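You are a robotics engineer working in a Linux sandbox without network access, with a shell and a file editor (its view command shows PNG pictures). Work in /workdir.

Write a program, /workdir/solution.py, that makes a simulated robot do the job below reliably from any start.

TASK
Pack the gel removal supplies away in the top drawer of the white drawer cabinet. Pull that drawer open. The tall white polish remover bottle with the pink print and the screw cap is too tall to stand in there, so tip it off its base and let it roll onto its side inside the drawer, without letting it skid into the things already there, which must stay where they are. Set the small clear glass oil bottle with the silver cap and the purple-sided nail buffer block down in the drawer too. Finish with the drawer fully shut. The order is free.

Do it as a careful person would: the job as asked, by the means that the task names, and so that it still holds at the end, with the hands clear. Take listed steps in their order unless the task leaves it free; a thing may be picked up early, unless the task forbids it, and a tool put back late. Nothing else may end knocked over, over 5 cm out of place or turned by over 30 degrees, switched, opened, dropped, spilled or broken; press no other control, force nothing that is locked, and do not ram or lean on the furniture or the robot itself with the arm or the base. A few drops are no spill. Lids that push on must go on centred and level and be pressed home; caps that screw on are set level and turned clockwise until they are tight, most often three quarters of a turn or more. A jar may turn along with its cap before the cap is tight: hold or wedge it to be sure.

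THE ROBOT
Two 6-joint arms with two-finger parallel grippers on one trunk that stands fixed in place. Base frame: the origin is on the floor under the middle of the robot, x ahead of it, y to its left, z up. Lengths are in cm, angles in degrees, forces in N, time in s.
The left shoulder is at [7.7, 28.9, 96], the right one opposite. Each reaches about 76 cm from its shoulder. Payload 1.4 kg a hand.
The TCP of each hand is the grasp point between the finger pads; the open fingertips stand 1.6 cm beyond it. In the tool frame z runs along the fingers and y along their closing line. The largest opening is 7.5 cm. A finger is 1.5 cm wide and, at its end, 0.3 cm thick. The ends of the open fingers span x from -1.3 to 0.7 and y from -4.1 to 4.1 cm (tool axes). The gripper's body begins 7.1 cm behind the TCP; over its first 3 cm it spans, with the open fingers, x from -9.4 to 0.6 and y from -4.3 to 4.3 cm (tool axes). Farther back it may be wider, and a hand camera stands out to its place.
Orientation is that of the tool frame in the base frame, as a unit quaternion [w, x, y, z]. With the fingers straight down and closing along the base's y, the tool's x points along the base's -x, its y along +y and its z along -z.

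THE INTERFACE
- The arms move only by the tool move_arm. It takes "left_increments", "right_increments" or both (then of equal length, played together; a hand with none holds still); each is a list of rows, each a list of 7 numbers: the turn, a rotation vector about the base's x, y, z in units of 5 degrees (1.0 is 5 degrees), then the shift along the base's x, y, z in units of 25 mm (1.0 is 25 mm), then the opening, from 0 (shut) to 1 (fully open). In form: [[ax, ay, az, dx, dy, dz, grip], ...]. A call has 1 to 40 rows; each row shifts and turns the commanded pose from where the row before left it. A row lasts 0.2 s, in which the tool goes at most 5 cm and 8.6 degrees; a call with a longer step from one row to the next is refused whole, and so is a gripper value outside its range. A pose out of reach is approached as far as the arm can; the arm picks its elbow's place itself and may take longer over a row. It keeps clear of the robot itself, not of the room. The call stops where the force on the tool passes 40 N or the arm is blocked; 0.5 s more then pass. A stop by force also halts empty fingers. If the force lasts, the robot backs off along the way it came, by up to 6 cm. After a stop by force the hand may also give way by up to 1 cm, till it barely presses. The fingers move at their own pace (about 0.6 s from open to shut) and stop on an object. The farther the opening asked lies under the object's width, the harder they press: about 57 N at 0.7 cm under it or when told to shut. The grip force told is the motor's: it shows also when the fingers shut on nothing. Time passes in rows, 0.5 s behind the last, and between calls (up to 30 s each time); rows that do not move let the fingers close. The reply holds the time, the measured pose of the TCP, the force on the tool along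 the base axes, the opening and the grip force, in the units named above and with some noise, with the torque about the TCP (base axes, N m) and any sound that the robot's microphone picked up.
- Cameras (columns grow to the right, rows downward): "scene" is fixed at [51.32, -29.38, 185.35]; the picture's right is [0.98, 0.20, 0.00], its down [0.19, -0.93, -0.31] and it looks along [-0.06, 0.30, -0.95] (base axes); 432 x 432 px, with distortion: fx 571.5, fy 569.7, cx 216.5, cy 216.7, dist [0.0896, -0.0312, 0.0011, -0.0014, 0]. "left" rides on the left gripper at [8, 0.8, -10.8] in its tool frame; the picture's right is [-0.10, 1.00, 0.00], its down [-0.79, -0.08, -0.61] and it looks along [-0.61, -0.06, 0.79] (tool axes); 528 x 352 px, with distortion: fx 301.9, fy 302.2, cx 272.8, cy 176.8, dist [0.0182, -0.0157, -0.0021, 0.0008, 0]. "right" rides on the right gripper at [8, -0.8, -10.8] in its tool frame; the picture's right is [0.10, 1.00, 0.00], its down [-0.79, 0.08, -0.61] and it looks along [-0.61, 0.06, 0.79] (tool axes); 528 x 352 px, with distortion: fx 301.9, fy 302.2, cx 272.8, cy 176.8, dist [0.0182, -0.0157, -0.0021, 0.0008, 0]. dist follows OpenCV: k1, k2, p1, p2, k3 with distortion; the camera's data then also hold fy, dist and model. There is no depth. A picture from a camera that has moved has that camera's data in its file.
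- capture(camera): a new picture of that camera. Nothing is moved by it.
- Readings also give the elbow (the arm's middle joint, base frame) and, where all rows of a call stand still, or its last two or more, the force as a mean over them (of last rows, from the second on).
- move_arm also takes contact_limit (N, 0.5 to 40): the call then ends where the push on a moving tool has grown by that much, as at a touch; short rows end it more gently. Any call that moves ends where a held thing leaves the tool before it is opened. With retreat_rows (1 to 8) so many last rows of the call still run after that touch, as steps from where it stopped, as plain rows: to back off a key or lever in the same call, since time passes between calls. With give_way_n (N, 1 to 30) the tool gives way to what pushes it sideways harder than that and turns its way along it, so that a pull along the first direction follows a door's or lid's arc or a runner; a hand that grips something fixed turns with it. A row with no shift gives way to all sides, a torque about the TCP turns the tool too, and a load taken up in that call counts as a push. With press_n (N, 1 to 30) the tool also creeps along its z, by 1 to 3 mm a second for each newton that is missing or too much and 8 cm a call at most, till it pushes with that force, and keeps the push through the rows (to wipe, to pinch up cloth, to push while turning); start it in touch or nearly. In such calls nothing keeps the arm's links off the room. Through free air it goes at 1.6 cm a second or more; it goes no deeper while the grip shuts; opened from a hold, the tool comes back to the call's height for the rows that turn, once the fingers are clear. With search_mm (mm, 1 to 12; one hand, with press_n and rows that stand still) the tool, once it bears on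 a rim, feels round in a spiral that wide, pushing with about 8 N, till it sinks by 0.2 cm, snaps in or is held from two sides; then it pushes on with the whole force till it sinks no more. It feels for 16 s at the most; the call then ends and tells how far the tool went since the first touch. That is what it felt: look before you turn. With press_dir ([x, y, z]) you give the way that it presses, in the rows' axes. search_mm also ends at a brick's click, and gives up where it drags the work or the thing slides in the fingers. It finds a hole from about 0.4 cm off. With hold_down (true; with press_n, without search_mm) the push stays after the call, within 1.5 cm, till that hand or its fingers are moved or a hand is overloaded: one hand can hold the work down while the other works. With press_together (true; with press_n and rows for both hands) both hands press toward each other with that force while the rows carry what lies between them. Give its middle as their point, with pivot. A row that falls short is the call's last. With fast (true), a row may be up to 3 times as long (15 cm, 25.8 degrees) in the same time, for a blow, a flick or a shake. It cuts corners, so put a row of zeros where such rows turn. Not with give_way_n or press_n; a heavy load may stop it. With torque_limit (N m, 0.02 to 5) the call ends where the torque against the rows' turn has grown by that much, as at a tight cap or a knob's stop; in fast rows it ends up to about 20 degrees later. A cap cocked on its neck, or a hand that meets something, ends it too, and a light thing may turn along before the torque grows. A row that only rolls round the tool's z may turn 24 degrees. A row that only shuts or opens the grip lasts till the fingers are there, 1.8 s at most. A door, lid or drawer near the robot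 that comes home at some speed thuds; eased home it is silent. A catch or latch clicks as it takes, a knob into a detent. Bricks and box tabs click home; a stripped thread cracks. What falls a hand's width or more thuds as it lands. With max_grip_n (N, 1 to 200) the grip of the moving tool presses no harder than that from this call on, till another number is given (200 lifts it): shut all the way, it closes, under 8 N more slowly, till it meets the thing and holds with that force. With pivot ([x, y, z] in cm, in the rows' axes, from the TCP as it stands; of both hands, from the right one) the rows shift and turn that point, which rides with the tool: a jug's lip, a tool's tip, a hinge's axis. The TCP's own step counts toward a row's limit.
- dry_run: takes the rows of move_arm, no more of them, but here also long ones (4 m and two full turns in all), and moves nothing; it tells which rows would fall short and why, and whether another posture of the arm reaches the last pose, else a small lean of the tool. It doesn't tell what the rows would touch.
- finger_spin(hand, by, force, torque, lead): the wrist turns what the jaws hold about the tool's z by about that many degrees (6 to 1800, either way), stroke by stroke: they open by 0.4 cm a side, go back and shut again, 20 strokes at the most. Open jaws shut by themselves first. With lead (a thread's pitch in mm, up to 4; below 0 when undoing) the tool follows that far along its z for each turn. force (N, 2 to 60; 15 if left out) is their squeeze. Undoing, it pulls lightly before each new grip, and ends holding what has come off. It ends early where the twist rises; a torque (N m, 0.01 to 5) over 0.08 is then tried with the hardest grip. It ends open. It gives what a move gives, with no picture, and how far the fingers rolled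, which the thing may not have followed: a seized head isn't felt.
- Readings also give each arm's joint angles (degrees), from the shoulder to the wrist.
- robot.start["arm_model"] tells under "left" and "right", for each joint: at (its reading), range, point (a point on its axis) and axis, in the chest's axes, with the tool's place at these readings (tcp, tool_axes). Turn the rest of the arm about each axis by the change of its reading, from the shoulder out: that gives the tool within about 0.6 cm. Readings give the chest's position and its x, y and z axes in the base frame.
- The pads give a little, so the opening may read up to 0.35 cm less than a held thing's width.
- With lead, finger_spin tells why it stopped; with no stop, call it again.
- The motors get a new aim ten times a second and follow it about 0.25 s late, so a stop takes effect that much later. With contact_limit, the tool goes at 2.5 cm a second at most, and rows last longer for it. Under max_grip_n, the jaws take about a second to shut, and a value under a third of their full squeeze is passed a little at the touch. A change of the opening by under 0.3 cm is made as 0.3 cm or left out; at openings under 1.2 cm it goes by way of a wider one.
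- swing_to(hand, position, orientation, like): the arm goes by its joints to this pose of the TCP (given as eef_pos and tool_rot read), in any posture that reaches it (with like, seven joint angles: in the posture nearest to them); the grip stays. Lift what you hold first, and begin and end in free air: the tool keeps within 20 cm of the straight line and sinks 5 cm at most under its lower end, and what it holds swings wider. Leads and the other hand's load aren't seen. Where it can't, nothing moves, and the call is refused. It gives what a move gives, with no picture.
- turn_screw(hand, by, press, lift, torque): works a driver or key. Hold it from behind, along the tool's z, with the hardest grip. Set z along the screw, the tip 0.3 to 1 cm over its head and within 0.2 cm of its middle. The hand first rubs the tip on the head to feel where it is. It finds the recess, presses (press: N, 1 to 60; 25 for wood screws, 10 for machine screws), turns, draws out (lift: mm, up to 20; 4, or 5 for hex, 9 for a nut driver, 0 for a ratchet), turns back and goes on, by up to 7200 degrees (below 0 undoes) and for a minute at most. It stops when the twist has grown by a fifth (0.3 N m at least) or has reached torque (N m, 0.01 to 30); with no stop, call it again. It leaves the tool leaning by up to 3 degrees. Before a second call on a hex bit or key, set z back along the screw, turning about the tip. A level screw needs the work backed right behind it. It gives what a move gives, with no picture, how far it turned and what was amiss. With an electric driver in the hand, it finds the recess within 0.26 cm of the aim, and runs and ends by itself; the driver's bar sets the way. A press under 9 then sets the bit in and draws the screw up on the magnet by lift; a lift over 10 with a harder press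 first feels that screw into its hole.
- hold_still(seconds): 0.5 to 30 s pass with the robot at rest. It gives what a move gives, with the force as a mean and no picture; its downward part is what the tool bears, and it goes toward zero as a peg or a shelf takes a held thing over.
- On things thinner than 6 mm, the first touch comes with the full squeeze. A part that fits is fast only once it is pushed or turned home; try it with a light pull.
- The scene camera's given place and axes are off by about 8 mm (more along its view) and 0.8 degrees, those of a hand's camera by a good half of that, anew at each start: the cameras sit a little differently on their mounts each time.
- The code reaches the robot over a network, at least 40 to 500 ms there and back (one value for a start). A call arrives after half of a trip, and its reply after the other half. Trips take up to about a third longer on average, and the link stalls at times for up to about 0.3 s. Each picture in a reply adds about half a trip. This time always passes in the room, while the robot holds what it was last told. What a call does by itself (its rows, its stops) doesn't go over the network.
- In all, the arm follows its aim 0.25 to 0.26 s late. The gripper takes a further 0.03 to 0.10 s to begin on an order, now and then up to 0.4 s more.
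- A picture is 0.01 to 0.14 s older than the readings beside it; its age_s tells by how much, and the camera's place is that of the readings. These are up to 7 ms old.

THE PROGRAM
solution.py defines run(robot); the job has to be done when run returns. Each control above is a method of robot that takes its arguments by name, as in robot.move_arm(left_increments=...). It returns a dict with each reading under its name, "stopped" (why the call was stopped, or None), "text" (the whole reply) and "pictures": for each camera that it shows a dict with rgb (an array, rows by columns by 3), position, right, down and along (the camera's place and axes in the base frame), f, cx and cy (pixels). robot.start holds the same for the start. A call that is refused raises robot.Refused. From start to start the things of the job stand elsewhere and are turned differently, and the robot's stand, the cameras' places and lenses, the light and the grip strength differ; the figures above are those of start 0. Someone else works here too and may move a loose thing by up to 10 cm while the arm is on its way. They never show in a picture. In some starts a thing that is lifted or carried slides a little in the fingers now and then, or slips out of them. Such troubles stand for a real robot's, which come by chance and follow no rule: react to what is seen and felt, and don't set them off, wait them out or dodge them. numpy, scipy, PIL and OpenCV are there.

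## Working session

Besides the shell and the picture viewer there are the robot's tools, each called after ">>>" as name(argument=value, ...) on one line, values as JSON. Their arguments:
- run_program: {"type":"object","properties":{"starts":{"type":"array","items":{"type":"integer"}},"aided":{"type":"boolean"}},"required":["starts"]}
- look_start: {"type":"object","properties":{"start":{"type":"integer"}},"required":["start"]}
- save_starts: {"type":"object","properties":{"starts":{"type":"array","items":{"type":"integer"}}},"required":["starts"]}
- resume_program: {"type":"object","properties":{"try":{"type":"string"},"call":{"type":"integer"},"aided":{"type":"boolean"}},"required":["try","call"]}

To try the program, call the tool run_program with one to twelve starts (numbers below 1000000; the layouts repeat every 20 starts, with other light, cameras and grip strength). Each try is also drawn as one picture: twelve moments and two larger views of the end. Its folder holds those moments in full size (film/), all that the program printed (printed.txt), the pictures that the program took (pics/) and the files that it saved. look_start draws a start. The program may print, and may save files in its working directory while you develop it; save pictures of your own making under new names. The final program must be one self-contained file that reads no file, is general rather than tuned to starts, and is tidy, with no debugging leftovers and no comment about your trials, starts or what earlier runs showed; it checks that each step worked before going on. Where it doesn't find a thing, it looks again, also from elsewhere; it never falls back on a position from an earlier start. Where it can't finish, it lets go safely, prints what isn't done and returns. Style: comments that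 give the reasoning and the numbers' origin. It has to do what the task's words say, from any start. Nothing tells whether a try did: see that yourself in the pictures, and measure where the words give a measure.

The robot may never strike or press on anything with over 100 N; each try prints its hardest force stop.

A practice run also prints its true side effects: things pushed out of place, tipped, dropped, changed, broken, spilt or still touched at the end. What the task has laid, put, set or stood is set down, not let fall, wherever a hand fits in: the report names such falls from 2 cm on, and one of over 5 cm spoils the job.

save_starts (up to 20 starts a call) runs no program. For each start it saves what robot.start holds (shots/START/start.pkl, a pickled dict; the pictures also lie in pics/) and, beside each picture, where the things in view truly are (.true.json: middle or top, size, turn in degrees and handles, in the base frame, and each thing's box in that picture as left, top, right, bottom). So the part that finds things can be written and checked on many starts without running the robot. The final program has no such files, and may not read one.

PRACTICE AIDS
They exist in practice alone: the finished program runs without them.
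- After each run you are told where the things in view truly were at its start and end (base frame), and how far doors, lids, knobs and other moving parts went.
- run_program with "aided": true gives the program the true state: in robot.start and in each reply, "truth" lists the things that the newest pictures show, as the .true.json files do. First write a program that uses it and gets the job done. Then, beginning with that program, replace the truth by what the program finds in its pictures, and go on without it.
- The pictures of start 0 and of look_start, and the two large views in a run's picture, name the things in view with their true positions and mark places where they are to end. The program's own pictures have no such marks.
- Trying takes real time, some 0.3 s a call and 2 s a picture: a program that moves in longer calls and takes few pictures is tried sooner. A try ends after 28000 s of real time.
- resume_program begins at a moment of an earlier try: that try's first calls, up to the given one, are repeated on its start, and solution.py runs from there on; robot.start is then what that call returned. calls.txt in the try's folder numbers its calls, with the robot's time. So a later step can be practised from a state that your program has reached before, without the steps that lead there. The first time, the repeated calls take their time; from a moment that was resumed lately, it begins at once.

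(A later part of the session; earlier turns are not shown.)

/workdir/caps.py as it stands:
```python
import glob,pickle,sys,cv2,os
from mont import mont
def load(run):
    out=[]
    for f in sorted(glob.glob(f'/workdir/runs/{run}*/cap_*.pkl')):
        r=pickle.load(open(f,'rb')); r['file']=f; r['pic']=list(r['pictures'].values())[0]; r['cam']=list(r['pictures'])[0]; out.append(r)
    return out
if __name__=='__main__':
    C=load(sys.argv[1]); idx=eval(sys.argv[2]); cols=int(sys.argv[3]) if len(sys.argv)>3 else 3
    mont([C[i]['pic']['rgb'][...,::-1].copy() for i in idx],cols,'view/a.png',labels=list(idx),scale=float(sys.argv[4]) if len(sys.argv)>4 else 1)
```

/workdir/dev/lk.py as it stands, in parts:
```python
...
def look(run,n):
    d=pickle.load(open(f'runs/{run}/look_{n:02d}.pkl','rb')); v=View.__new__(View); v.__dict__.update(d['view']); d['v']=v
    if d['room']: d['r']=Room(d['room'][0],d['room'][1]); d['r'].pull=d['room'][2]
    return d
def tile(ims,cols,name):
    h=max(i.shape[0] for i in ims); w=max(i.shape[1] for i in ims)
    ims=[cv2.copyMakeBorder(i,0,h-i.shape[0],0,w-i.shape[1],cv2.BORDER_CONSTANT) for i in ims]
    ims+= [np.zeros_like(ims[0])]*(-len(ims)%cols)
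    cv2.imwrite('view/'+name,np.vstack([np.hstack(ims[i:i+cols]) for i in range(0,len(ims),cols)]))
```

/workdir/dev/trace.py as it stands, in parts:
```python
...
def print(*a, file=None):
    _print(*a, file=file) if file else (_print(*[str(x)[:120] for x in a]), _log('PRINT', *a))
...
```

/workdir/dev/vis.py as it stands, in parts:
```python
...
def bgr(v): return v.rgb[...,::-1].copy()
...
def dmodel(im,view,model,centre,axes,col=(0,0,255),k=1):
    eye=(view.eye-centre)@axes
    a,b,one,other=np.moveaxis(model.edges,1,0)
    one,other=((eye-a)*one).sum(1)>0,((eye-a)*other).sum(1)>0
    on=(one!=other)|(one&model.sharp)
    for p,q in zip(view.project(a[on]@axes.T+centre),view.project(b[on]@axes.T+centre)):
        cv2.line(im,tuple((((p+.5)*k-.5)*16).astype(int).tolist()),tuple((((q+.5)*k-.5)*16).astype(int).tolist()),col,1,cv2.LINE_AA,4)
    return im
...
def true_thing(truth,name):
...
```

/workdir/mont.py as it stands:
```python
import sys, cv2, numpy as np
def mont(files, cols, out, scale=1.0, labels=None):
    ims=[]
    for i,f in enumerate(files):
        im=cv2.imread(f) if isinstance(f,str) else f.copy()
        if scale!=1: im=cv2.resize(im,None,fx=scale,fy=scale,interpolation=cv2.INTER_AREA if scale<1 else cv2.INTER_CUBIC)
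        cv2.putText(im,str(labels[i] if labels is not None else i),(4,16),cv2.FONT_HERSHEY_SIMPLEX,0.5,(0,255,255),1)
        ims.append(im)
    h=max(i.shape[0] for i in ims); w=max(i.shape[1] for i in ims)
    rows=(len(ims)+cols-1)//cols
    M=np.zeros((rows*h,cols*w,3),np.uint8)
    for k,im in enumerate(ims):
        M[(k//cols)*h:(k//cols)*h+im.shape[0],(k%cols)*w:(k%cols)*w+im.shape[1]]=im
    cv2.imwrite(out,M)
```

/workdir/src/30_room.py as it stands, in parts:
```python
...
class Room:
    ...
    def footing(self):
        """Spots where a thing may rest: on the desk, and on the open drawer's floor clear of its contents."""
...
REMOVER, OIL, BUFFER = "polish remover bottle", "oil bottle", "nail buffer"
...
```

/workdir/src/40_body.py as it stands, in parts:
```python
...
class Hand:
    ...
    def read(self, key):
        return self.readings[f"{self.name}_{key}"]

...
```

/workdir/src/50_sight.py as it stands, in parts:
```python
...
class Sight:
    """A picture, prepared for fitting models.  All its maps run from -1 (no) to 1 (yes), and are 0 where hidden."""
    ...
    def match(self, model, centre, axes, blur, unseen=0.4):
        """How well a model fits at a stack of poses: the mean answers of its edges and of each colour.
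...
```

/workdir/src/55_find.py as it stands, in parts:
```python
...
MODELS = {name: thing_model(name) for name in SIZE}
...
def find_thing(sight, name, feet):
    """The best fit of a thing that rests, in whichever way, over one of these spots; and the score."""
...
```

```bash
cd /workdir && cat > dev/fails.py <<'EOF'
import glob,sys,re
for f in sorted(sum([glob.glob(f'runs/{r}_start*/log.txt') for r in sys.argv[1:]],[])):
    L=open(f).read().split('\n')
    for i,l in enumerate(L):
        if 'PRINT' in l and 'All three' not in l:
            j=max(k for k in range(i) if re.match(r'\d+ == ',L[k]))
            print('##',f[5:-8])
            for x in L[j:i+1]:
                if ' no [' in x and 'err' not in x: continue
                print('  ',re.sub(r' +',' ',x.split('{')[0])[:150])
EOF
python dev/fails.py 039 | head -90
```

```text
## 039_start101
   88 == polish remover bottle
   97 look 6 left at [-6.89 53.17 91.39] z [ 0.49 -0.29 -0.82]
   97 oil 0.24 no [-1.66 55.18 79.02] h 7.2 yaw 61 sight 0.60 err [14.15 1.06 -0.58] tilt 0
   97 pol 0.58 ok [-0.58 49.72 81.9 ] h 13.6 yaw 7 sight 0.94 err [ 1.34 -1.01 -0.85] tilt 0
   100 look 7 left at [-2.49 50.91 86.53] z [ 0.49 -0.29 -0.82]
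   100 pol 0.55 ok [-0.82 49.74 82.11] h 13.6 yaw 4 sight 0.91 err [ 1.1 -0.99 -0.64] tilt 0
   110 fingers left (0, 20.0) -> 4.17 at [-0.35 49.77 83.54] slack [ 0.06 -0.05 0.03]
   112 fingers left (7.5,) -> 7.49 at [-0.31 49.82 83.61] slack [ 0.06 -0.05 0.03]
   112 PRINT polish remover bottle: the fingers didn't close on it
## 039_start101
   153 == polish remover bottle
   164 look 10 right at [-21.04 7.2 73.07] z [ 0.37 0. -0.93]
   164 PUT pol left meant [-13.53 7.24 63.67] in err [ 1.3 -1.99 0.32] tilt 0
   164 pol 0.64 ok [-14.82 10.35 63.87] h 13.6 yaw 5 sight 1.00 err [0.01 1.12 0.52] tilt 0
   164 PRINT polish remover bottle: it doesn't lie as thought
## 039_start101
   201 == nail buffer
   224 look 15 left at [-19.6 51.6 86.59] z [-0.01 0.01 -1. ]
   224 oil 0.53 ok [-15.72 53.98 79.78] h 7.2 yaw -0 sight 0.91 err [ 0.09 -0.15 0.18] tilt 0
   224 nai 0.76 ok [-21.51 49. 76.3 ] h 1.3 yaw 77 sight 1.00 err [ 0. -0.23 -0.3 ] tilt 0
   224 PRINT nail buffer: it doesn't lie as thought
## 039_start104
   150 == nail buffer
   169 look 9 left at [-27.11 33.79 86.42] z [ 0.24 0.09 -0.97]
   169 oil 0.27 no [-15.68 43.49 77.96] h 3.5 yaw -63 sight 0.69 err [ 0.72 -1.42 -1.64] tilt 0
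   169 nai 0.73 ok [-24.7 34.49 76.36] h 1.3 yaw 21 sight 1.00 err [-0.05 0.23 -0.24] tilt 0
   169 pol 0.53 ok [-7.33 3.47 58.19] h 4.8 yaw -2 sight 0.68 err [-0.54 0.12 -0.71] tilt 90
   172 look 10 left at [-26.29 34.07 81.32] z [ 0.24 0.09 -0.97]
   172 nai 0.46 ok [-18.8 32.24 76.15] h 1.3 yaw 19 sight 0.48 err [-1.26 0.95 -0.45] tilt 0
   172 PRINT nail buffer: it isn't where it was
## 039_start108
   182 == oil bottle
   198 look 11 right at [-24.1 25.02 86.4 ] z [ 0.29 0.51 -0.81]
   198 PUT oil left meant [-21.47 29.37 80.08] desk err [0.09 0.09 0.48] tilt 0
   198 nai 0.41 ok [-23.49 45.62 76.19] h 1.3 yaw 148 sight 0.69 err [ 0.86 -0.66 -0.41] tilt 0
   198 oil 0.45 ok [-21.29 28.68 79.1 ] h 7.2 yaw 59 sight 1.00 err [ 0.27 -0.6 -0.5 ] tilt 0
   202 look 12 right at [-22.64 26.65 81.78] z [ 0.3 0.49 -0.82]
   202 nai 0.32 no [-13.13 42.84 76.78] h 2.7 yaw 62 sight 1.00 err [11.22 -3.44 0.18] tilt 0
   202 oil 0.48 ok [-21.21 28.67 79.28] h 7.2 yaw 58 sight 1.00 err [ 0.34 -0.61 -0.32] tilt 0
   210 fingers right (0, 15.0) -> 3.48 at [-21.24 28.67 78.56] slack [ 0.09 -0.07 -0. ]
   216 SEND right stopped in row 9 (right hand): the held thing left the tool; the commanded pose is now the measured one ['heard: thud, thud', 'stopped 
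   216 PRINT oil bottle: the right arm was stopped: stopped in row 9 (right hand): the held thing left the tool; the commanded pose is now the measured o
## 039_start108
   220 == looking
   228 look 13 left at [-33.56 22.75 104.37] z [ 0.31 -0.09 -0.95]
   228 nai 0.59 ok [-24.19 46.26 76.32] h 1.3 yaw 149 sight 1.00 err [ 0.16 -0.02 -0.28] tilt 0
   228 pol 0.67 ok [-6.07 3.67 58.94] h 4.8 yaw -9 sight 1.00 err [-0.4 -0.1 0.04] tilt 90
   228 oil 0.24 no [22.41 22.74 77.63] h 3.5 yaw 88 sight 1.00 err [40.77 14.48 75.93] tilt 90
   232 look 14 left at [-34.89 38.26 104.96] z [ 0.33 -0.09 -0.94]
   232 nai 0.56 ok [-24.43 46.28 76.34] h 1.3 yaw 150 sight 1.00 err [-0.08 -0. -0.26] tilt 0
   232 pol 0.56 ok [-6.43 3.95 58.84] h 4.8 yaw -9 sight 0.88 err [-0.77 0.17 -0.06] tilt 90
   237 look 15 left at [-35.08 56.05 104.5 ] z [ 0.33 -0.01 -0.94]
   237 nai 0.66 ok [-24.74 46.32 76.24] h 1.3 yaw 151 sight 1.00 err [-0.39 0.03 -0.36] tilt 0
   237 pol 0.67 ok [-6.8 3.74 58.38] h 4.8 yaw -8 sight 1.00 err [-1.13 -0.03 -0.52] tilt 90
   243 look 16 left at [-34.27 8.48 97.56] z [ 0.1 -0.15 -0.98]
   243 seen 0.73 [-0.69 0.22 -0.39] [ 0.01 0.31 -0.52] pull 35.3 true handle [-35.37 0.69 60.7 ] 35.11
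   243 pol 0.67 ok [-5.09 3.05 59.16] h 4.8 yaw -9 sight 1.00 err [ 0.57 -0.73 0.26] tilt 90
   243 contents [(array([-18.2 , -6.32]), array([4.43, 3.3 ])), (array([-21.39, 3.84]), array([10.37, 4.5 ])), (array([-23.18, -6.37]), array([4.15, 3.15
   249 look 17 left at [-18.32 37.99 101.16] z [ 0.49 0.01 -0.87]
   253 look 18 left at [-18.29 60.03 101.06] z [ 0.49 -0. -0.87]
   258 look 19 left at [-27.69 14.44 98.99] z [ 0.17 -0.05 -0.98]
   258 nai 0.49 ok [-24.1 46.27 76.38] h 1.3 yaw 151 sight 0.63 err [ 0.25 -0.01 -0.22] tilt 0
   258 pol 0.67 ok [-5.86 3.38 58.95] h 4.8 yaw -9 sight 1.00 err [-0.19 -0.4 0.05] tilt 90
   262 look 20 left at [-28.92 27.69 98.72] z [ 0.18 0.04 -0.98]
   262 nai 0.49 ok [-24.27 46.25 76.65] h 1.3 yaw 154 sight 0.60 err [ 0.07 -0.04 0.05] tilt 0
   267 look 21 left at [-29.15 45.94 98.51] z [ 0.17 0.05 -0.98]
   267 nai 0.61 ok [-24.55 46.31 76.42] h 1.3 yaw 149 sight 1.00 err [-0.2 0.03 -0.18] tilt 0
   274 look 22 right at [-25.03 -15.07 88.15] z [-0.02 0. -1. ]
   274 seen 0.48 [-0.53 -0.73 -0.72] [-1.34 3.25 -1.2 ] pull 35.3 true handle [-35.37 0.69 60.7 ] 35.11
   274 pol 0.33 no [-4.58 3.61 58.13] h 4.8 yaw -6 sight 0.59 err [ 1.08 -0.17 -0.77] tilt 90
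   274 contents [(array([-18.06, -7. ]), array([3.9, 3.4])), (array([-21.52, 4.18]), array([9.76, 4.27])), (array([-22.88, -7.04]), array([3.19, 4.09]))]
   279 look 23 right at [-13.01 15.23 96.47] z [ 0.45 0.46 -0.77]
   288 look 24 left at [ -9.65 41.79 102.21] z [ 0.43 0.25 -0.87]
   295 look 25 left at [-26.55 35.44 104.73] z [ 0.25 -0.23 -0.94]
   295 pol 0.60 ok [-6.53 3.77 58.83] h 4.8 yaw -9 sight 1.00 err [-0.86 -0.01 -0.07] tilt 90
   299 look 26 left at [-29.11 44.97 106.93] z [ 0.34 0.01 -0.94]
   299 nai 0.26 no [-24.43 46.72 76.2 ] h 1.3 yaw 148 sight 0.23 err [-0.08 0.44 -0.4 ] tilt 0
   299 pol 0.50 ok [-6.43 4.79 58.7 ] h 4.8 yaw -7 sight 0.80 err [-0.76 1.02 -0.2 ] tilt 90
   303 look 27 left at [-26.04 60.47 101.31] z [ 0.34 -0.01 -0.94]
   303 nai 0.62 ok [-24.67 46.48 76.34] h 1.3 yaw 151 sight 1.00 err [-0.33 0.2 -0.26] tilt 0
   309 look 28 left at [-27.92 12.44 88.17] z [ 0. 0. -1.]
   309 seen 0.59 [-0.8 0.39 -0.4 ] [ 0.19 0.31 -0.59] pull 35.3 true handle [-35.37 0.69 60.7 ] 35.11
   309 pol 0.46 ok [-5.24 3.12 59.18] h 4.8 yaw -9 sight 0.57 err [ 0.42 -0.66 0.28] tilt 90
   309 contents [(array([-18.18, -6. ]), array([4.4 , 3.15])), (array([-21.58, 3.66]), array([10.68, 4.43])), (array([-23.09, -6.02]), array([3.33, 4.71]
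   315 look 29 left at [-16.79 43.87 100.87] z [ 0.48 -0.13 -0.87]
   315 pol 0.47 ok [-5.81 3.71 58.39] h 4.8 yaw -10 sight 0.59 err [-0.14 -0.06 -0.51] tilt 90
   319 look 30 left at [-16.92 66.02 100.93] z [ 0.48 -0.13 -0.87]
   325 look 31 left at [-37.83 22.69 101.26] z [ 0.51 -0. -0.86]
   325 nai 0.38 no [-23.96 46.41 76.19] h 1.3 yaw 151 sight 0.46 err [ 0.38 0.13 -0.41] tilt 0Exception ignored on flushing sys.stdout:
BrokenPipeError: [Errno 32] Broken pipe
```

```bash
cd /workdir && cat src/50_sight.py src/55_find.py
```

```text
# --------------------------------------------------------------------------
# Seeing.  Furniture and things are found by moving a model of them until its
# outline lies on the picture's edges and its faces on the right colours.
# --------------------------------------------------------------------------


def blurred(image, sigma):
    return cv2.GaussianBlur(np.asarray(image, np.float32), (0, 0), sigma)


def ramp(x, low, high):
    """From -1 at low to 1 at high."""
    return np.clip(2 * (x - low) / (high - low) - 1, -1, 1)


def tints(rgb):
    """Log ratios of red and of blue to green, with the camera's colour cast taken out.

    The robot, the desk and the cabinet are all neutral, so the commonest tint near neutral is the cast.
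    """
    log = np.log(blurred(rgb, 1.0) + 8)
    red, blue = log[..., 0] - log[..., 1], log[..., 2] - log[..., 1]
    lit = (rgb[..., 1] > 25) & (rgb.max(-1) < 245)
    counts = np.histogram2d(red[lit], blue[lit], 81, [(-0.405, 0.405)] * 2)[0]
    a, b = grid(*[np.linspace(-0.4, 0.4, 81)] * 2)
    cast = (blurred(counts, 2.5).ravel() * np.exp(-(a * a + b * b) / (2 * 0.17 ** 2))).argmax()
    return red - a[cast], blue - b[cast]


class Model:
    """What a picture shows of a body: short pieces of its edges, and spots of colour (own frame)."""

    def __init__(self, step, own=None):
        self.step = step
        self.own = own                          # a colour that ends at the body's outline
        self.edges = np.zeros((0, 4, 3))        # the two ends, and the normals of the faces on either side
        self.sharp = np.zeros(0, bool)          # a crease shows from anywhere, a soft edge only as outline
        self.spots = {}                         # by colour: place, and normal times area

    def line(self, a, b, one, other=None):
        """An edge between two faces, or a line drawn on one."""
        ends = np.linspace(a, b, 1 + max(1, round(np.linalg.norm(np.subtract(b, a)) / self.step)))
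        pieces = np.stack(np.broadcast_arrays(ends[:-1], ends[1:], one, one if other is None else other), 1)
        self.edges = np.concatenate([self.edges, pieces])
        self.sharp = np.r_[self.sharp, [other is None or np.dot(one, other) < 0.5] * len(pieces)]

    def face(self, corners, colour=None):
        """Four corners, anticlockwise as seen from outside.  Returns the normal."""
        a, b, c, d = np.array(corners, float)
        area = np.cross(c - a, d - b) / 2
        if colour:
            counts = [max(1, round(np.linalg.norm(side) / self.step / 1.5)) for side in (b - a, d - a)]
            s, t = (x[:, None] for x in grid(*[(np.arange(n) + 0.5) / n for n in counts]))
            places = (1 - t) * (a + s * (b - a)) + t * (d + s * (c - d))
            spots = np.stack(np.broadcast_arrays(places, area / len(places)), 1)
            self.spots[colour] = np.concatenate([self.spots.get(colour, np.zeros((0, 2, 3))), spots])
        return unit(area)

    def loft(self, rings, colours):
        """A closed body over rings of corners; colours are those of its base, its bands and its top."""
        rings = np.array(rings, float)
        rings = np.concatenate([0 * rings[:1] + rings[0].mean(0), rings, 0 * rings[:1] + rings[-1].mean(0)])
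        bands, corners = range(len(rings) - 1), range(rings.shape[1])
        normals = [[self.face([rings[k, i - 1], rings[k, i], rings[k + 1, i], rings[k + 1, i - 1]], colours[k])
                    for i in corners] for k in bands]
        for k, i in itertools.product(bands[1:], corners):
            if normals[k - 1][i] @ (rings[k + 1, i] - rings[k, i]) < 0:      # a hollow edge is mostly hidden
                self.line(rings[k, i - 1], rings[k, i], normals[k - 1][i], normals[k][i])
            if k < bands[-1]:
                self.line(rings[k, i - 1], rings[k + 1, i - 1], normals[k][i - 1], normals[k][i])


class Sight:
    """A picture, prepared for fitting models.  All its maps run from -1 (no) to 1 (yes), and are 0 where hidden."""

    def __init__(self, view, furniture=False):
        self.view = view
        rgb = blurred(view.rgb, 0.8)
        gy, gx = np.gradient(rgb, axis=(0, 1))
        xx, yy, xy = (gx * gx).sum(-1), (gy * gy).sum(-1), (gx * gy).sum(-1)
        # Contrast counts only up to a little over the grain, so that faint edges weigh as much as harsh ones.
        light = rgb.mean(-1)
        faint = 3 * np.median(xx + yy) + (0.02 * light) ** 2 + 0.5
        crest = (xx + yy + cv2.dilate(xx + yy, np.ones((5, 5), np.uint8))) / 2
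        red, blue = tints(view.rgb)
        if furniture:
            # The folds of the teal towel run beside the cabinet's edges and would be taken for them.
            faint[cv2.dilate(np.uint8(red < -0.2), np.ones((5, 5), np.uint8)) > 0] = np.inf
        neutral = ramp(np.hypot(red, blue), 0.25, 0.1)
        olive = np.maximum(-blue - 2.0 * np.abs(red), 0)
        maps = {"edge": np.stack([yy - xx, -2 * xy], -1) / (crest + faint)[..., None],      # twice the edge's angle
                "teal": ramp(-red, 0.04, 0.3),
                "purple": ramp(np.minimum(np.minimum(blue, 2 * blue - red), 2.5 * red), -0.05, 0.2),
                "olive": ramp(olive - 0.7 * blurred(olive, 30), 0.0, 0.09),     # the lamp's broad glare is olive too
                "neutral": neutral,
                "white": np.minimum(neutral, ramp(light, 45, 105)),
                "grey": np.minimum(np.minimum(neutral, ramp(light, 40, 80)),
                                   ramp(blurred(np.sqrt(xx + yy), 1.0) / (light + 20), 0.08, 0.02)),
                "shown": np.ones_like(light)}
        self.maps = {(key, 0): np.float32((image.T * view.clear.T).T) for key, image in maps.items()}

    def at(self, key, pixels, blur=0):
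        if (key, blur) not in self.maps:
            gain = blur if key == "edge" else 1.0       # blurring dilutes a thin line
            self.maps[key, blur] = gain * blurred(self.maps[key, 0], blur)
        return self.view.sample(np.ascontiguousarray(self.maps[key, blur]), pixels)

    def match(self, model, centre, axes, blur, unseen=0.4):
        """How well a model fits at a stack of poses: the mean answers of its edges and of each colour.

        What is out of sight answers 0, with the weight unseen.
        """
        count = len(centre)
        eye = ((self.view.eye - centre)[:, None] @ axes)[:, 0]

        def mean(pose, pixels, answers, weights, least):
            counted = weights * (unseen + (1 - unseen) * self.at("shown", pixels))
            return np.bincount(pose, weights * answers, count) / (np.bincount(pose, counted, count) + least)

        def pixels_of(points, pose, which):
            return self.view.project((points @ np.swapaxes(axes, 1, 2))[pose, which] + centre[pose])

        start, end, *normals = np.moveaxis(model.edges, 1, 0)
        one, other = (eye @ normal.T > (start * normal).sum(1) for normal in normals)
        pose, which = np.nonzero((one != other) | (one & model.sharp))
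        a, b = pixels_of(start, pose, which), pixels_of(end, pose, which)
        x, y = (b - a).T
        c, s = self.at("edge", (a + b) / 2, blur).T
        length = np.hypot(x, y) + 1e-6
        found = {"edge": mean(pose, (a + b) / 2, (c * (x * x - y * y) + s * 2 * x * y) / length ** 2, length, 1.0)}
        if model.own:
            pixels = pixels_of((start + end) / 2 + 0.35 * unit(sum(normals)), pose, which)
            outline = length * (one != other)[pose, which]
            found["round it"] = mean(pose, pixels, -self.at(model.own, pixels, blur), outline, 1.0)
        for colour, spots in model.spots.items():
            place, area = np.moveaxis(spots, 1, 0)
            facing = (eye @ area.T - (place * area).sum(1)) / np.linalg.norm(eye, axis=1, keepdims=True)
            pose, which = np.nonzero(facing > 0)
            pixels = pixels_of(place, pose, which)
            # Less than about a square centimetre of a colour says little either way.
            found[colour] = mean(pose, pixels, self.at(colour, pixels, blur), facing[pose, which], 0.7)
        return found

    def score(self, *placed, **options):
        """Edges and colours in one number, 1 at best.  Edges weigh more, for the light changes them less."""
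        found = self.match(*placed, **options)
        edge = found.pop("edge")
        return 0.65 * edge + 0.35 * np.mean(list(found.values()), 0) if found else edge


def evolve(score, guess, spread, blur):
    """The parameters x near a guess that give the best score(x, blur), and that score.

    A cloud of tries follows its best members and takes their shape, while the picture goes from
    blurred to sharp.  x is expected within about spread of the guess; farther off it has to fit better to win.
    """
    rng = np.random.default_rng(0)
    mean, shape = np.zeros(len(guess)), np.eye(len(guess))
    x = np.concatenate([[mean], rng.normal(size=(300, len(guess)))])
    weights = np.log(20.5 / np.arange(1, 21))
    weights /= weights.sum()
    for blur in np.repeat(np.geomspace(blur, 1.2, 5).round(1), 4):
        value = score(guess + x * spread, blur) - 0.003 * (x * x).sum(1)
        elite = x[np.argsort(-value)[:20]]
        shape = 0.2 * shape + 0.8 * ((elite - mean).T * weights) @ (elite - mean) + 1e-5 * np.eye(len(guess))
        mean = weights @ elite
        x = np.concatenate([elite[:1], rng.multivariate_normal(mean, shape, 160)])
    return guess + elite[0] * spread, value.max()


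def search(score, seeds, spread, blur, count=3):
    """As evolve, from the best few of many seeds that lie well apart."""
    values = np.concatenate([score(part, blur) for part in np.array_split(seeds, 1 + len(seeds) // 2000)])
    least, fits = min(values.max(), 0.6 * values.max()), []
    while len(fits) < count and values.max() >= least:
        guess = seeds[values.argmax()]
        fits.append(evolve(score, guess, spread, blur))
        values[np.linalg.norm((seeds - guess) / spread, axis=1) < 3.0] = -np.inf
    return max(fits, key=lambda fit: fit[1])


def find_mount(view, gap):
    """How far a hand's camera (given in the tool's frame) sits off its place, from its own fingers; and the score."""
    # One finger's outline as traced in the camera's picture: x, thickness and z.
    outline = [(-3.93, 0, -3.2), (-0.95, 0, 1.2), (0.6, 0.14, 1.77), (0.6, 0.8, -1.2),
               (0.6, 2.35, -5.0), (0.6, 2.35, -6.26), (-1.5, 2.45, -6.26)]
    model, sight = Model(0.5), Sight(view)
    for side, (a, b) in itertools.product((-1, 1), zip(outline, outline[1:])):
        model.line(*(np.add([a, b], (0, gap / 2, 0)) * (1, side, 1)), (1, 0, 0))
    across = np.arange(-1.2, 1.21, 0.12)
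    x, value = search(lambda x, blur: sight.score(model, -x @ view.axes.T, turn(2, 0 * x[:, 0]), blur),
                      np.stack(grid(across, across, np.arange(-2, 2.1, 0.25)), -1), (0.1, 0.1, 0.2), 2.5)
    return view.axes @ x, value


# --------------------------------------------------------------------------
# Finding the three things.  Their profiles were traced in close pictures.
# --------------------------------------------------------------------------


def circle(radius, z, corners=16):
    return radius * heading(np.arange(corners) * 360 / corners) + z * UP


def oblong(a, b, z, bevel=0.0):
    """The corners of a level rectangle with half sides a and b."""
    half = [(a, b - bevel), (a - bevel, b), (bevel - a, b), (-a, b - bevel)] if bevel else [(a, b), (-a, b)]
    return np.array([(s * x, s * y, z) for s in (1, -1) for x, y in half])


def thing_model(name):
    """Profiles are pairs of a radius, or half a width, and a height over the base."""
    model = Model(1.0) if name == REMOVER else Model(0.6, "olive" if name == OIL else "grey")
    base = -SIZE[name][2] / 2
    if name == REMOVER:
        profile = [(1.9, 0), (2.4, 0.5), (2.4, 9), (1.95, 9.9), (1.25, 11.2), (1.25, 11.8), (1.35, 11.8), (1.35, 13.6)]
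        model.loft([circle(r, base + z) for r, z in profile], ["white"] * 4 + [None] * 3 + ["teal"] * 2)
    elif name == OIL:
        profile = [(1.75, 0.0), (1.75, 3.7), (1.4, 4.25)]
        model.loft([oblong(r, r, base + z, 0.35) for r, z in profile], ["olive", "olive", "olive", None])
        model.loft([circle(0.85, base + z, 12) for z in (4.4, 7.2)], [None, "neutral", "neutral"])
    else:
        model.loft([oblong(1.8, 1.35, z) for z in (base, -base)], ["grey", "purple", "grey"])
    return model


MODELS = {name: thing_model(name) for name in SIZE}
# How each can rest, with the bearings that look different.
RESTS = {REMOVER: [(np.eye(3), range(1)), (turn(1, 90), range(0, 360, 12))],
         OIL: [(np.eye(3), range(0, 90, 30)), (turn(1, 90), range(0, 360, 30))],
         BUFFER: [(np.eye(3), range(0, 180, 20)), (turn(0, 90), range(0, 180, 20)), (turn(1, 90), range(0, 180, 20))]}
# Points on each whose colour gives it away.  The oil's cap may hide one of its points, but not both.
MARKS = {REMOVER: ([(0, 0, 6.0)], "teal"), OIL: ([(1, 1, -1.8), (-1, -1, -1.8)], "olive"),
         BUFFER: ([(0, 0, 0.3)], "grey")}
# Chance fits on the desk's clutter stay under these scores; a thing in plain sight scores 0.1 to 0.3 more.
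SURE = {REMOVER: 0.43, OIL: 0.35, BUFFER: 0.38}
FLOOR_CELL = 0.25       # the drawer's floor is mapped about as finely as a picture from 45 cm shows it


def find_thing(sight, name, feet):
    """The best fit of a thing that rests, in whichever way, over one of these spots; and the score."""
    best = None, 0.0
    marks, colour = MARKS[name]
    for odd, (rest, bearings) in enumerate(RESTS[name]):
        def placed(x):
            return x[:, :3], turn(0, x[:, 3]) @ turn(1, x[:, 4]) @ turn(2, x[:, 5]) @ rest

        spot, way = grid(range(len(feet)), bearings)
        seeds = np.c_[feet[spot.astype(int)] + UP * (np.abs(rest[2]) @ SIZE[name]) / 2, 0 * way, 0 * way, way]
        pixels = sight.view.project(seeds[:, None, :3] + marks @ np.swapaxes(placed(seeds)[1], 1, 2))
        likely = np.where(sight.view.shows(pixels), sight.at(colour, pixels, 1.5), -1).max(1)
        seeds = seeds[np.argsort(-likely)[:min(6000, (likely > -0.8).sum())]]
        if not len(seeds):
            continue
        scale = sight.view.focal[0] / np.linalg.norm(seeds[:, :3] - sight.view.eye, axis=1).min()      # pixels per cm
        # The camera's own height and lean are a little uncertain, so the thing's are left as free.
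        x, value = search(lambda x, blur: sight.score(MODELS[name], *placed(x), blur), seeds,
                          (0.7, 0.7, 0.6, 1.5, 1.5, 10.0), np.clip(0.3 * scale, 1.5, 5.0).round(1), 4)
        # Standing on its base is the likeliest, so another way has to fit clearly better.
        value -= 0.04 * bool(odd)
        if value > best[1] and np.abs(seeds[:, 2] - x[2]).min() < 2.8:
            best = Thing(name, x[:3], turn(2, x[5]) @ rest), value
    return best


def share_in_sight(view, thing):
    """How much of a thing lies in the picture and isn't hidden by the fingers."""
    return view.shows(view.project(thing.centre + MODELS[thing.name].edges[:, 0] @ thing.axes.T)).mean()


def find_contents(view, room):
    """Boxes round whatever else stands out from the open drawer's dark floor; and where the floor was in sight."""
    view, cell = copy.copy(view), FLOOR_CELL
    for body in room.drawer_parts()[0], room.box(FRONT_U, 30, -CABINET_HALF, CABINET_HALF, GAP_TOP_Z, CABINET_Z):
        view.hide(body.corners(), 6)
    for thing in room.things.values():
        view.hide(thing.box().corners(), 8)
    us = np.arange(INSIDE_U + 1, INSIDE_U + INSIDE_LENGTH, cell) - room.pull
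    vs = np.arange(0.5 - INSIDE_HALF, INSIDE_HALF - 0.5, cell)
    floor = np.stack(grid(us, vs, [DRAWER_Z + 2.0]), -1).reshape(len(us), len(vs), 3)
    pixels = view.project(room.to_base(floor))
    shown = view.shows(pixels) & (floor[..., 0] < FRONT_U - 1)
    if not shown.any():
        return [], shown
    light = view.sample(blurred(view.rgb.max(-1), 1.0), pixels)
    # The floor's stains are up to 1.6 times as light as the floor; the things are at least twice as light.
    bright = np.uint8(shown & (light > 1.6 * np.median(light[shown]) + 15))
    boxes = []
    for outline in cv2.findContours(bright, cv2.RETR_EXTERNAL, cv2.CHAIN_APPROX_SIMPLE)[0]:
        if cv2.contourArea(outline) * cell ** 2 > 2.0:
            (v, u), (wide, long), angle = cv2.minAreaRect(outline)
            # A single picture tells no height; the tallest of them, the brush, is 3.5 cm high.
            middle = room.to_base([us[0] + u * cell, vs[0] + v * cell, DRAWER_Z + 1.75])
            boxes.append(Box(middle, (long * cell + 0.4, wide * cell + 0.4, 3.5), room.yaw - angle))
    return boxes, shown
```

```bash
cd /workdir && cat dev/s6.py dev/s7.py dev/lk.py
```

```text
from s4 import *
import vis, lk, multiprocessing as mp
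def build(prof,cols,own=None,step=1.0):
    m=Model(step,own); m.loft([circle(r,z-6.8) for r,z in prof],cols); return m
NEW=[(1.9,0),(2.4,.5),(2.4,9.0),(1.95,9.9),(1.25,11.2),(1.25,11.8),(1.35,11.8),(1.35,13.6)]
COL=["white"]*4+[None]*3+["teal"]*2
V={'old':MODELS[REMOVER],'new':build(NEW,COL),'own':build(NEW,COL,'white')}
def one(c):
    run,n,h=c; d=look(run,n); t=true_thing(d['truth'],REMOVER); v=d['v']; S=Sight(v); los=unit(t.centre-v.eye); out=[]
    feet=d['r'].footing(); feet=feet[np.linalg.norm((feet-t.centre)[:,:2],axis=1)<15]
    for k in sys.argv[1:]:
        vis.MODELS[REMOVER]=V[k]; f,s=find_thing(S,REMOVER,feet); out+=[s,(f.centre-t.centre)@los if f else 99]
    return out
if __name__=='__main__':
    C=cases(); R=np.array(mp.Pool(2).map(one,C)); up=np.array([c[2]>10 for c in C])
    for i,k in enumerate(sys.argv[1:]):
        s,e=R[:,2*i],R[:,2*i+1]; print(k,'score',np.percentile(s[up],[0,5,50]),np.percentile(s[~up],[0,5,50]),'err',np.percentile(e[up],[0,5,50,90,95,100]),(e[up]>1).sum())
    for c,r in zip(C,R):
        if c[2]>10 and r[1::2].max()>1: print(c,r)
from s6 import *
def crisp(S,sig):
    view=S.view; rgb=blurred(view.rgb,.8); gy,gx=np.gradient(rgb,axis=(0,1))
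    xx,yy,xy=(gx*gx).sum(-1),(gy*gy).sum(-1),(gx*gy).sum(-1); light=rgb.mean(-1)
    faint=3*np.median(xx+yy)+(0.02*light)**2+.5
    crest=(xx+yy+cv2.dilate(xx+yy,np.ones((5,5),np.uint8)))/2
    if sig>0: faint=faint+K*(blurred(gx,sig)**2+blurred(gy,sig)**2).sum(-1)
    e=np.stack([yy-xx,-2*xy],-1)/(crest+faint)[...,None]
    S.maps={k:m for k,m in S.maps.items() if k[1]==0}; S.maps['edge',0]=np.float32((e.T*view.clear.T).T)
K=2
def one(c):
    global K
    run,n,h=c; d=look(run,n); t=true_thing(d['truth'],REMOVER); v=d['v']; S=Sight(v); los=unit(t.centre-v.eye); out=[]
    feet=d['r'].footing(); feet=feet[np.linalg.norm((feet-t.centre)[:,:2],axis=1)<15]
    for k in sys.argv[1:]:
        m,sig,K=k.split(','); K=float(K); crisp(S,float(sig))
        vis.MODELS[REMOVER]=V[m]; f,s=find_thing(S,REMOVER,feet); out+=[s,(f.centre-t.centre)@los if f else 99]
    return out
if __name__=='__main__':
    C=cases(); R=np.array(mp.Pool(2).map(one,C)); up=np.array([c[2]>10 for c in C])
    for i,k in enumerate(sys.argv[1:]):
        s,e=R[:,2*i],R[:,2*i+1]; print(k,'score',np.percentile(s[up],[0,5,50]),np.percentile(s[~up],[0,5,50]),'err',np.percentile(e[up],[0,5,50,90,95,100]),(e[up]>1).sum())
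    for c,r in zip(C,R):
        if c[2]>10 and r[1::2].max()>1: print(c,r)
# helpers for look_NN.pkl files
import sys,time,glob,pickle,os; sys.path[:0]=['/workdir/dev','/workdir']
os.chdir('/workdir')
from vis import *
def look(run,n):
    d=pickle.load(open(f'runs/{run}/look_{n:02d}.pkl','rb')); v=View.__new__(View); v.__dict__.update(d['view']); d['v']=v
    if d['room']: d['r']=Room(d['room'][0],d['room'][1]); d['r'].pull=d['room'][2]
    return d
def tile(ims,cols,name):
    h=max(i.shape[0] for i in ims); w=max(i.shape[1] for i in ims)
    ims=[cv2.copyMakeBorder(i,0,h-i.shape[0],0,w-i.shape[1],cv2.BORDER_CONSTANT) for i in ims]
    ims+= [np.zeros_like(ims[0])]*(-len(ims)%cols)
    cv2.imwrite('view/'+name,np.vstack([np.hstack(ims[i:i+cols]) for i in range(0,len(ims),cols)]))
```

```bash
cd /workdir && cat dev/s4.py; cat dev/vis.py; cat src/15_camera.py
```

```text
from lk import *
import re
M=MODELS[REMOVER]
def cases():
    out=[]
    for f in sorted(glob.glob('runs/0[23]*_start*/log.txt')):
        if f<'runs/025': continue
        looks=[]
        for l in open(f):
            m=re.match(r'\d+ look (\d+)',l)
            if m: cur=int(m[1])
            m=re.match(r'\d+ +pol ([\d.]+) ok \[(.*?)\] h ([\d.]+).*err',l)
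            if m: looks.append((f[5:-8],cur,float(m[3])))
            if re.match(r'\d+ fingers \w+ \((0, 20.0|1.7,)\)',l): out+=looks[-2:] if '20.0' in l else looks[-1:]
    return out
if __name__=='__main__':
    C=[c for c in cases() if c[2]>10]; print(len(C))
    sil=[];un=[]
    for run,n,_ in C[::3]:
        d=look(run,n); v=d['v']; t=true_thing(d['truth'],REMOVER); S=Sight(v)
        sc=lambda x,blur: S.score(M,x[:,:3],turn(0,x[:,3])@turn(1,x[:,4])@turn(2,x[:,5]),blur,unseen=.1)
        x,val=evolve(sc,np.r_[t.centre,0,0,0],np.array((.2,.2,.2,1,1,10)),2.5)
        if val<.58: continue
        A=turn(0,x[3])@turn(1,x[4]); c=x[:3]; e=(v.eye-c)@A; w=bearing(e)
        z=np.arange(-.5,14.1,.02); a=np.arange(-50,51,2.)
        P=(2.4*heading(w+a))[None]+(z-6.8)[:,None,None]*UP
        px=v.project(P@A.T+c); im=v.sample(v.rgb.astype(np.float32),px); r,b=tints(v.rgb); un.append((v.sample(r.astype(np.float32),px),v.sample(v.clear.astype(np.float32),px),im))
    red=sum(u[0].sum(1) for u in un)/sum(u[1].sum(1) for u in un).clip(1)
    print(len(un)); print(np.c_[z,red][25:450:5].round(2).tolist())
    cv2.imwrite('view/a.png',np.hstack([u[2][::-1,:,::-1] for u in un[:22]])[230:].clip(0,255).astype(np.uint8))
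import sys,time,glob,pickle,os; sys.path[:0]=['dev','.']
exec(''.join(open(f).read() for f in sorted(glob.glob('src/[1-6]*.py'))))
from caps import load
from mont import mont
np.set_printoptions(precision=2,suppress=True,linewidth=200)
RUNS=sorted(os.path.basename(d) for d in glob.glob('runs/0*') if os.path.exists(d+'/cap_01_scene_parked.pkl'))
def L(run):
    C=[]
    for f in sorted(glob.glob(f'runs/{run}/cap_*.pkl')):
        r=pickle.load(open(f,'rb')); r['pic']=list(r['pictures'].values())[0]; r['cam']=list(r['pictures'])[0]; r['run']=run; C.append(r)
    return C
def pose(c):
    w,x,y,z=c[c['cam']+'_tool_rot']; return np.array(c[c['cam']+'_eef_pos']),Rotation.from_quat([x,y,z,w]).as_matrix()
def hview(c,mask=True):
    v=View(c['pic']); p,R=pose(c)
    if mask:
        for b in finger_bodies(c[c['cam']+'_finger_gap']): v.hide(p+b@R.T,10)
    return v
def draw(im,view,lines,col=(0,0,255)):
    for a,b in np.reshape(lines,(-1,2,3)):
        cv2.polylines(im,[(view.project(np.linspace(a,b,12))*16).astype(np.int32)],False,col,1,cv2.LINE_AA,4)
    return im
def bgr(v): return v.rgb[...,::-1].copy()
def tr(c,name): return next((t for t in c['truth'] if t['name']==name),None)
def dmodel(im,view,model,centre,axes,col=(0,0,255),k=1):
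    eye=(view.eye-centre)@axes
    a,b,one,other=np.moveaxis(model.edges,1,0)
    one,other=((eye-a)*one).sum(1)>0,((eye-a)*other).sum(1)>0
    on=(one!=other)|(one&model.sharp)
    for p,q in zip(view.project(a[on]@axes.T+centre),view.project(b[on]@axes.T+centre)):
        cv2.line(im,tuple((((p+.5)*k-.5)*16).astype(int).tolist()),tuple((((q+.5)*k-.5)*16).astype(int).tolist()),col,1,cv2.LINE_AA,4)
    return im
TN={REMOVER:'polish remover bottle',OIL:'cuticle oil bottle',BUFFER:'nail buffer'}
def true_thing(truth,name):
    g=lambda n:next((t for t in truth if t['name']==n and (n!='nail buffer' or abs(t['size'][1]-2.7)<.01)),None)
    t=g(TN[name])
    if t is None: return None
    c=np.array(t['centre'])
    if t['tilt']>45:
        lid=g('lid' if name==REMOVER else 'oil brush cap')
        a=bearing(np.array(lid['centre'])-c) if lid and name!=BUFFER else t['yaw']+90
        return Thing(name,c,turn(2,a)@turn(1,90))
    return Thing(name,[c[0],c[1],t['foot_top_z'][0]+SIZE[name][2]/2],turn(2,t['yaw']))
def crop(view,thing,k=3,half=60,draw=True):
    im=cv2.resize(bgr(view),None,fx=k,fy=k,interpolation=cv2.INTER_CUBIC)
    if draw: dmodel(im,view,MODELS[thing.name],thing.centre,thing.axes,k=k)
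    x,y=np.clip((view.project(thing.centre)*k),0,[im.shape[1]-1,im.shape[0]-1]).astype(int); h=int(half*k)
    return cv2.copyMakeBorder(im,h,h,h,h,cv2.BORDER_CONSTANT)[y:y+2*h,x:x+2*h].copy()
class View:
    """A picture with its camera: where points show, and what pixels look at."""

    def __init__(self, picture):
        self.rgb = np.asarray(picture["rgb"])
        self.eye = np.array(picture["position"], float)
        self.axes = Rotation.from_matrix(np.c_[picture["right"], picture["down"], picture["along"]]).as_matrix()
        self.focal = np.array([picture["f"], picture.get("fy", picture["f"])], float)
        self.middle = np.array([picture["cx"], picture["cy"]], float)
        self.dist = np.array(picture.get("dist", np.zeros(5)), float)
        self.clear = np.ones(self.rgb.shape[:2], bool)      # False where the own fingers hide the room

    def moved(self, R, about, shift=0.0):
        """The same picture, had the camera been turned about a point and shifted."""
        view = copy.copy(self)
        view.eye, view.axes = about + R @ (self.eye - about) + shift, R @ self.axes
        return view

    def project(self, points):
        """Pixels of points; those behind the camera or far to its side land well outside the picture."""
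        local = (np.asarray(points, float) - self.eye) @ self.axes
        x, y = np.moveaxis(np.clip(local[..., :2] / np.maximum(local[..., 2:], 1e-3), -1.3, 1.3), -1, 0)
        k1, k2, p1, p2, k3 = self.dist
        r2 = np.minimum(x * x + y * y, 1.5)
        gain = 1 + r2 * (k1 + r2 * (k2 + r2 * k3))
        bent = [x * gain + 2 * p1 * x * y + p2 * (r2 + 2 * x * x), y * gain + p1 * (r2 + 2 * y * y) + 2 * p2 * x * y]
        return np.stack(bent, -1) * self.focal + self.middle

    def at_height(self, pixels, z):
        """Where the pixels' rays come down to a height."""
        pixels = np.asarray(pixels, float)
        flat = ((pixels - self.middle) / self.focal).reshape(-1, 1, 2)
        flat = cv2.undistortPoints(flat, np.eye(3), self.dist).reshape(pixels.shape)
        ray = np.concatenate([flat, np.ones_like(flat[..., :1])], -1) @ self.axes.T
        return self.eye + ray * (z - self.eye[2]) / np.minimum(ray[..., 2:], -1e-3)

    def sample(self, image, pixels):
        """Interpolated values of an image at pixels, 0 outside."""
        flat = np.asarray(pixels, np.float32).reshape(-1, 2)
        rows = np.concatenate([flat, np.zeros((1024 - len(flat) % 1024, 2), np.float32)]).reshape(-1, 1024, 2)
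        values = cv2.remap(image, rows, None, cv2.INTER_LINEAR).reshape((-1,) + image.shape[2:])
        return values[:len(flat)].reshape(np.shape(pixels)[:-1] + image.shape[2:])

    def shows(self, pixels):
        return self.sample(self.clear.astype(np.float32), pixels) > 0.99

    def hide(self, points, margin):
        """Mark a convex body's outline, widened by so many pixels, as not showing the room."""
        mask = np.zeros(self.clear.shape, np.uint8)
        hull = cv2.convexHull(self.project(points).round().astype(np.int32))
        cv2.fillConvexPoly(mask, hull, 1)
        cv2.polylines(mask, [hull], True, 1, 2 * margin + 1)
        self.clear = self.clear & (mask == 0)
```

```bash
cd /workdir && cat > dev/s10.py <<'EOF'
from lk import *
ims=[]
for run,n in [('039_start101',6),('039_start101',7),('038_start97',6),('038_start97',7)]:
    d=look(run,n); t=true_thing(d['truth'],REMOVER); v=d['v']; S=Sight(v)
    feet=d['r'].footing(); feet=feet[np.linalg.norm((feet-t.centre)[:,:2],axis=1)<15]
    f,s=find_thing(S,REMOVER,feet)
    k=2; im=cv2.resize(bgr(v),None,fx=k,fy=k,interpolation=cv2.INTER_CUBIC); raw=im.copy()
    dmodel(im,v,MODELS[REMOVER],f.centre,f.axes,(0,0,255),k); dmodel(im,v,MODELS[REMOVER],t.centre,t.axes,(0,255,0),k)
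    ims.append(np.vstack([raw[:520,380:720],im[:520,380:720]]))
    print(s,f.centre-t.centre)
tile(ims,4,'a.png')
EOF
OMP_NUM_THREADS=1 python dev/s10.py
```

```text
0.5756518022457775 [ 1.34 -1.01 -0.9 ]
0.5530470926525184 [ 1.1  -0.99 -0.69]
0.5217586695269193 [ 0.62  1.49 -0.65]
0.5002754040691776 [ 0.67  1.65 -0.54]
```

View /workdir/view/a.png

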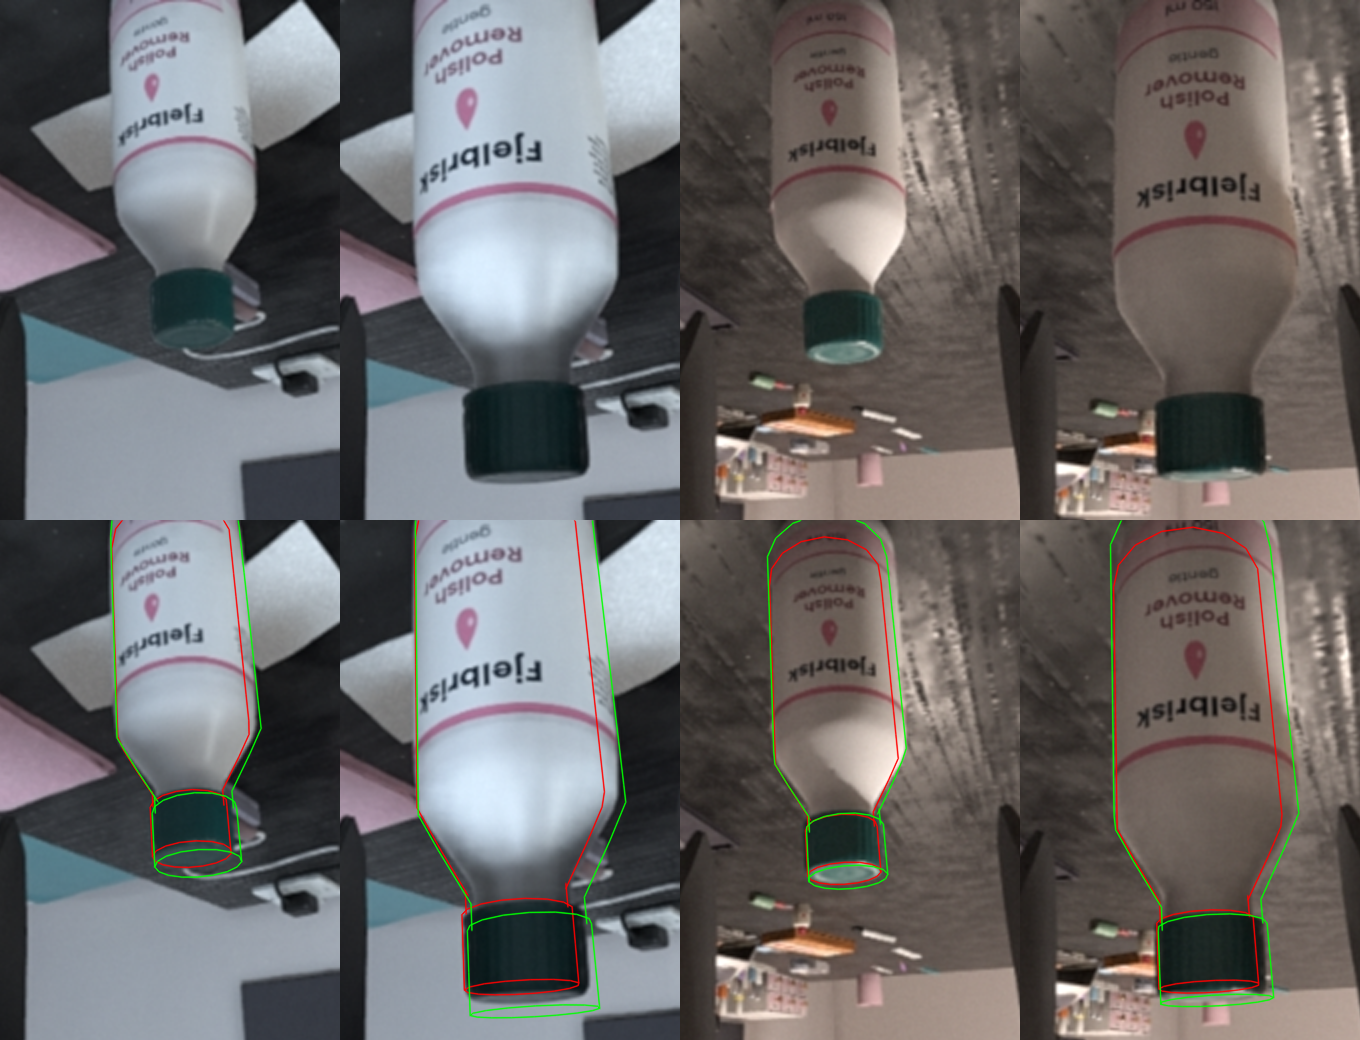

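```bash
cd /workdir && OMP_NUM_THREADS=1 python dev/s4.py
```

```text
275
69
[[0.0, -0.01], [0.1, -0.01], [0.2, -0.02], [0.3, -0.02], [0.4, -0.02], [0.5, -0.02], [0.6, -0.02], [0.7, -0.02], [0.8, -0.02], [0.9, -0.02], [1.0, -0.02], [1.1, -0.01], [1.2, 0.01], [1.3, 0.02], [1.4, 0.04], [1.5, 0.06], [1.6, 0.07], [1.7, 0.08], [1.8, 0.08], [1.9, 0.07], [2.0, 0.06], [2.1, 0.05], [2.2, 0.05], [2.3, 0.04], [2.4, 0.04], [2.5, 0.04], [2.6, 0.04], [2.7, 0.03], [2.8, 0.02], [2.9, 0.0], [3.0, -0.01], [3.1, -0.02], [3.2, -0.02], [3.3, -0.02], [3.4, -0.02], [3.5, -0.02], [3.6, -0.02], [3.7, -0.02], [3.8, -0.02], [3.9, -0.02], [4.0, -0.01], [4.1, -0.01], [4.2, -0.0], [4.3, -0.0], [4.4, -0.01], [4.5, -0.01], [4.6, -0.01], [4.7, -0.01], [4.8, -0.01], [4.9, -0.01], [5.0, -0.01], [5.1, -0.02], [5.2, -0.02], [5.3, -0.02], [5.4, -0.02], [5.5, -0.01], [5.6, -0.01], [5.7, -0.0], [5.8, -0.0], [5.9, -0.0], [6.0, -0.0], [6.1, -0.0], [6.2, -0.01], [6.3, -0.01], [6.4, -0.01], [6.5, -0.02], [6.6, -0.02], [6.7, -0.02], [6.8, -0.02], [6.9, -0.02], [7.0, -0.02], [7.1, -0.02], [7.2, -0.02], [7.3, -0.02], [7.4, -0.02], [7.5, -0.02], [7.6, -0.01], [7.7, 0.0], [7.8, 0.04], [7.9, 0.09], [8.0, 0.16], [8.1, 0.16], [8.2, 0.1], [8.3, 0.04], [8.4, 0.01]]
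```

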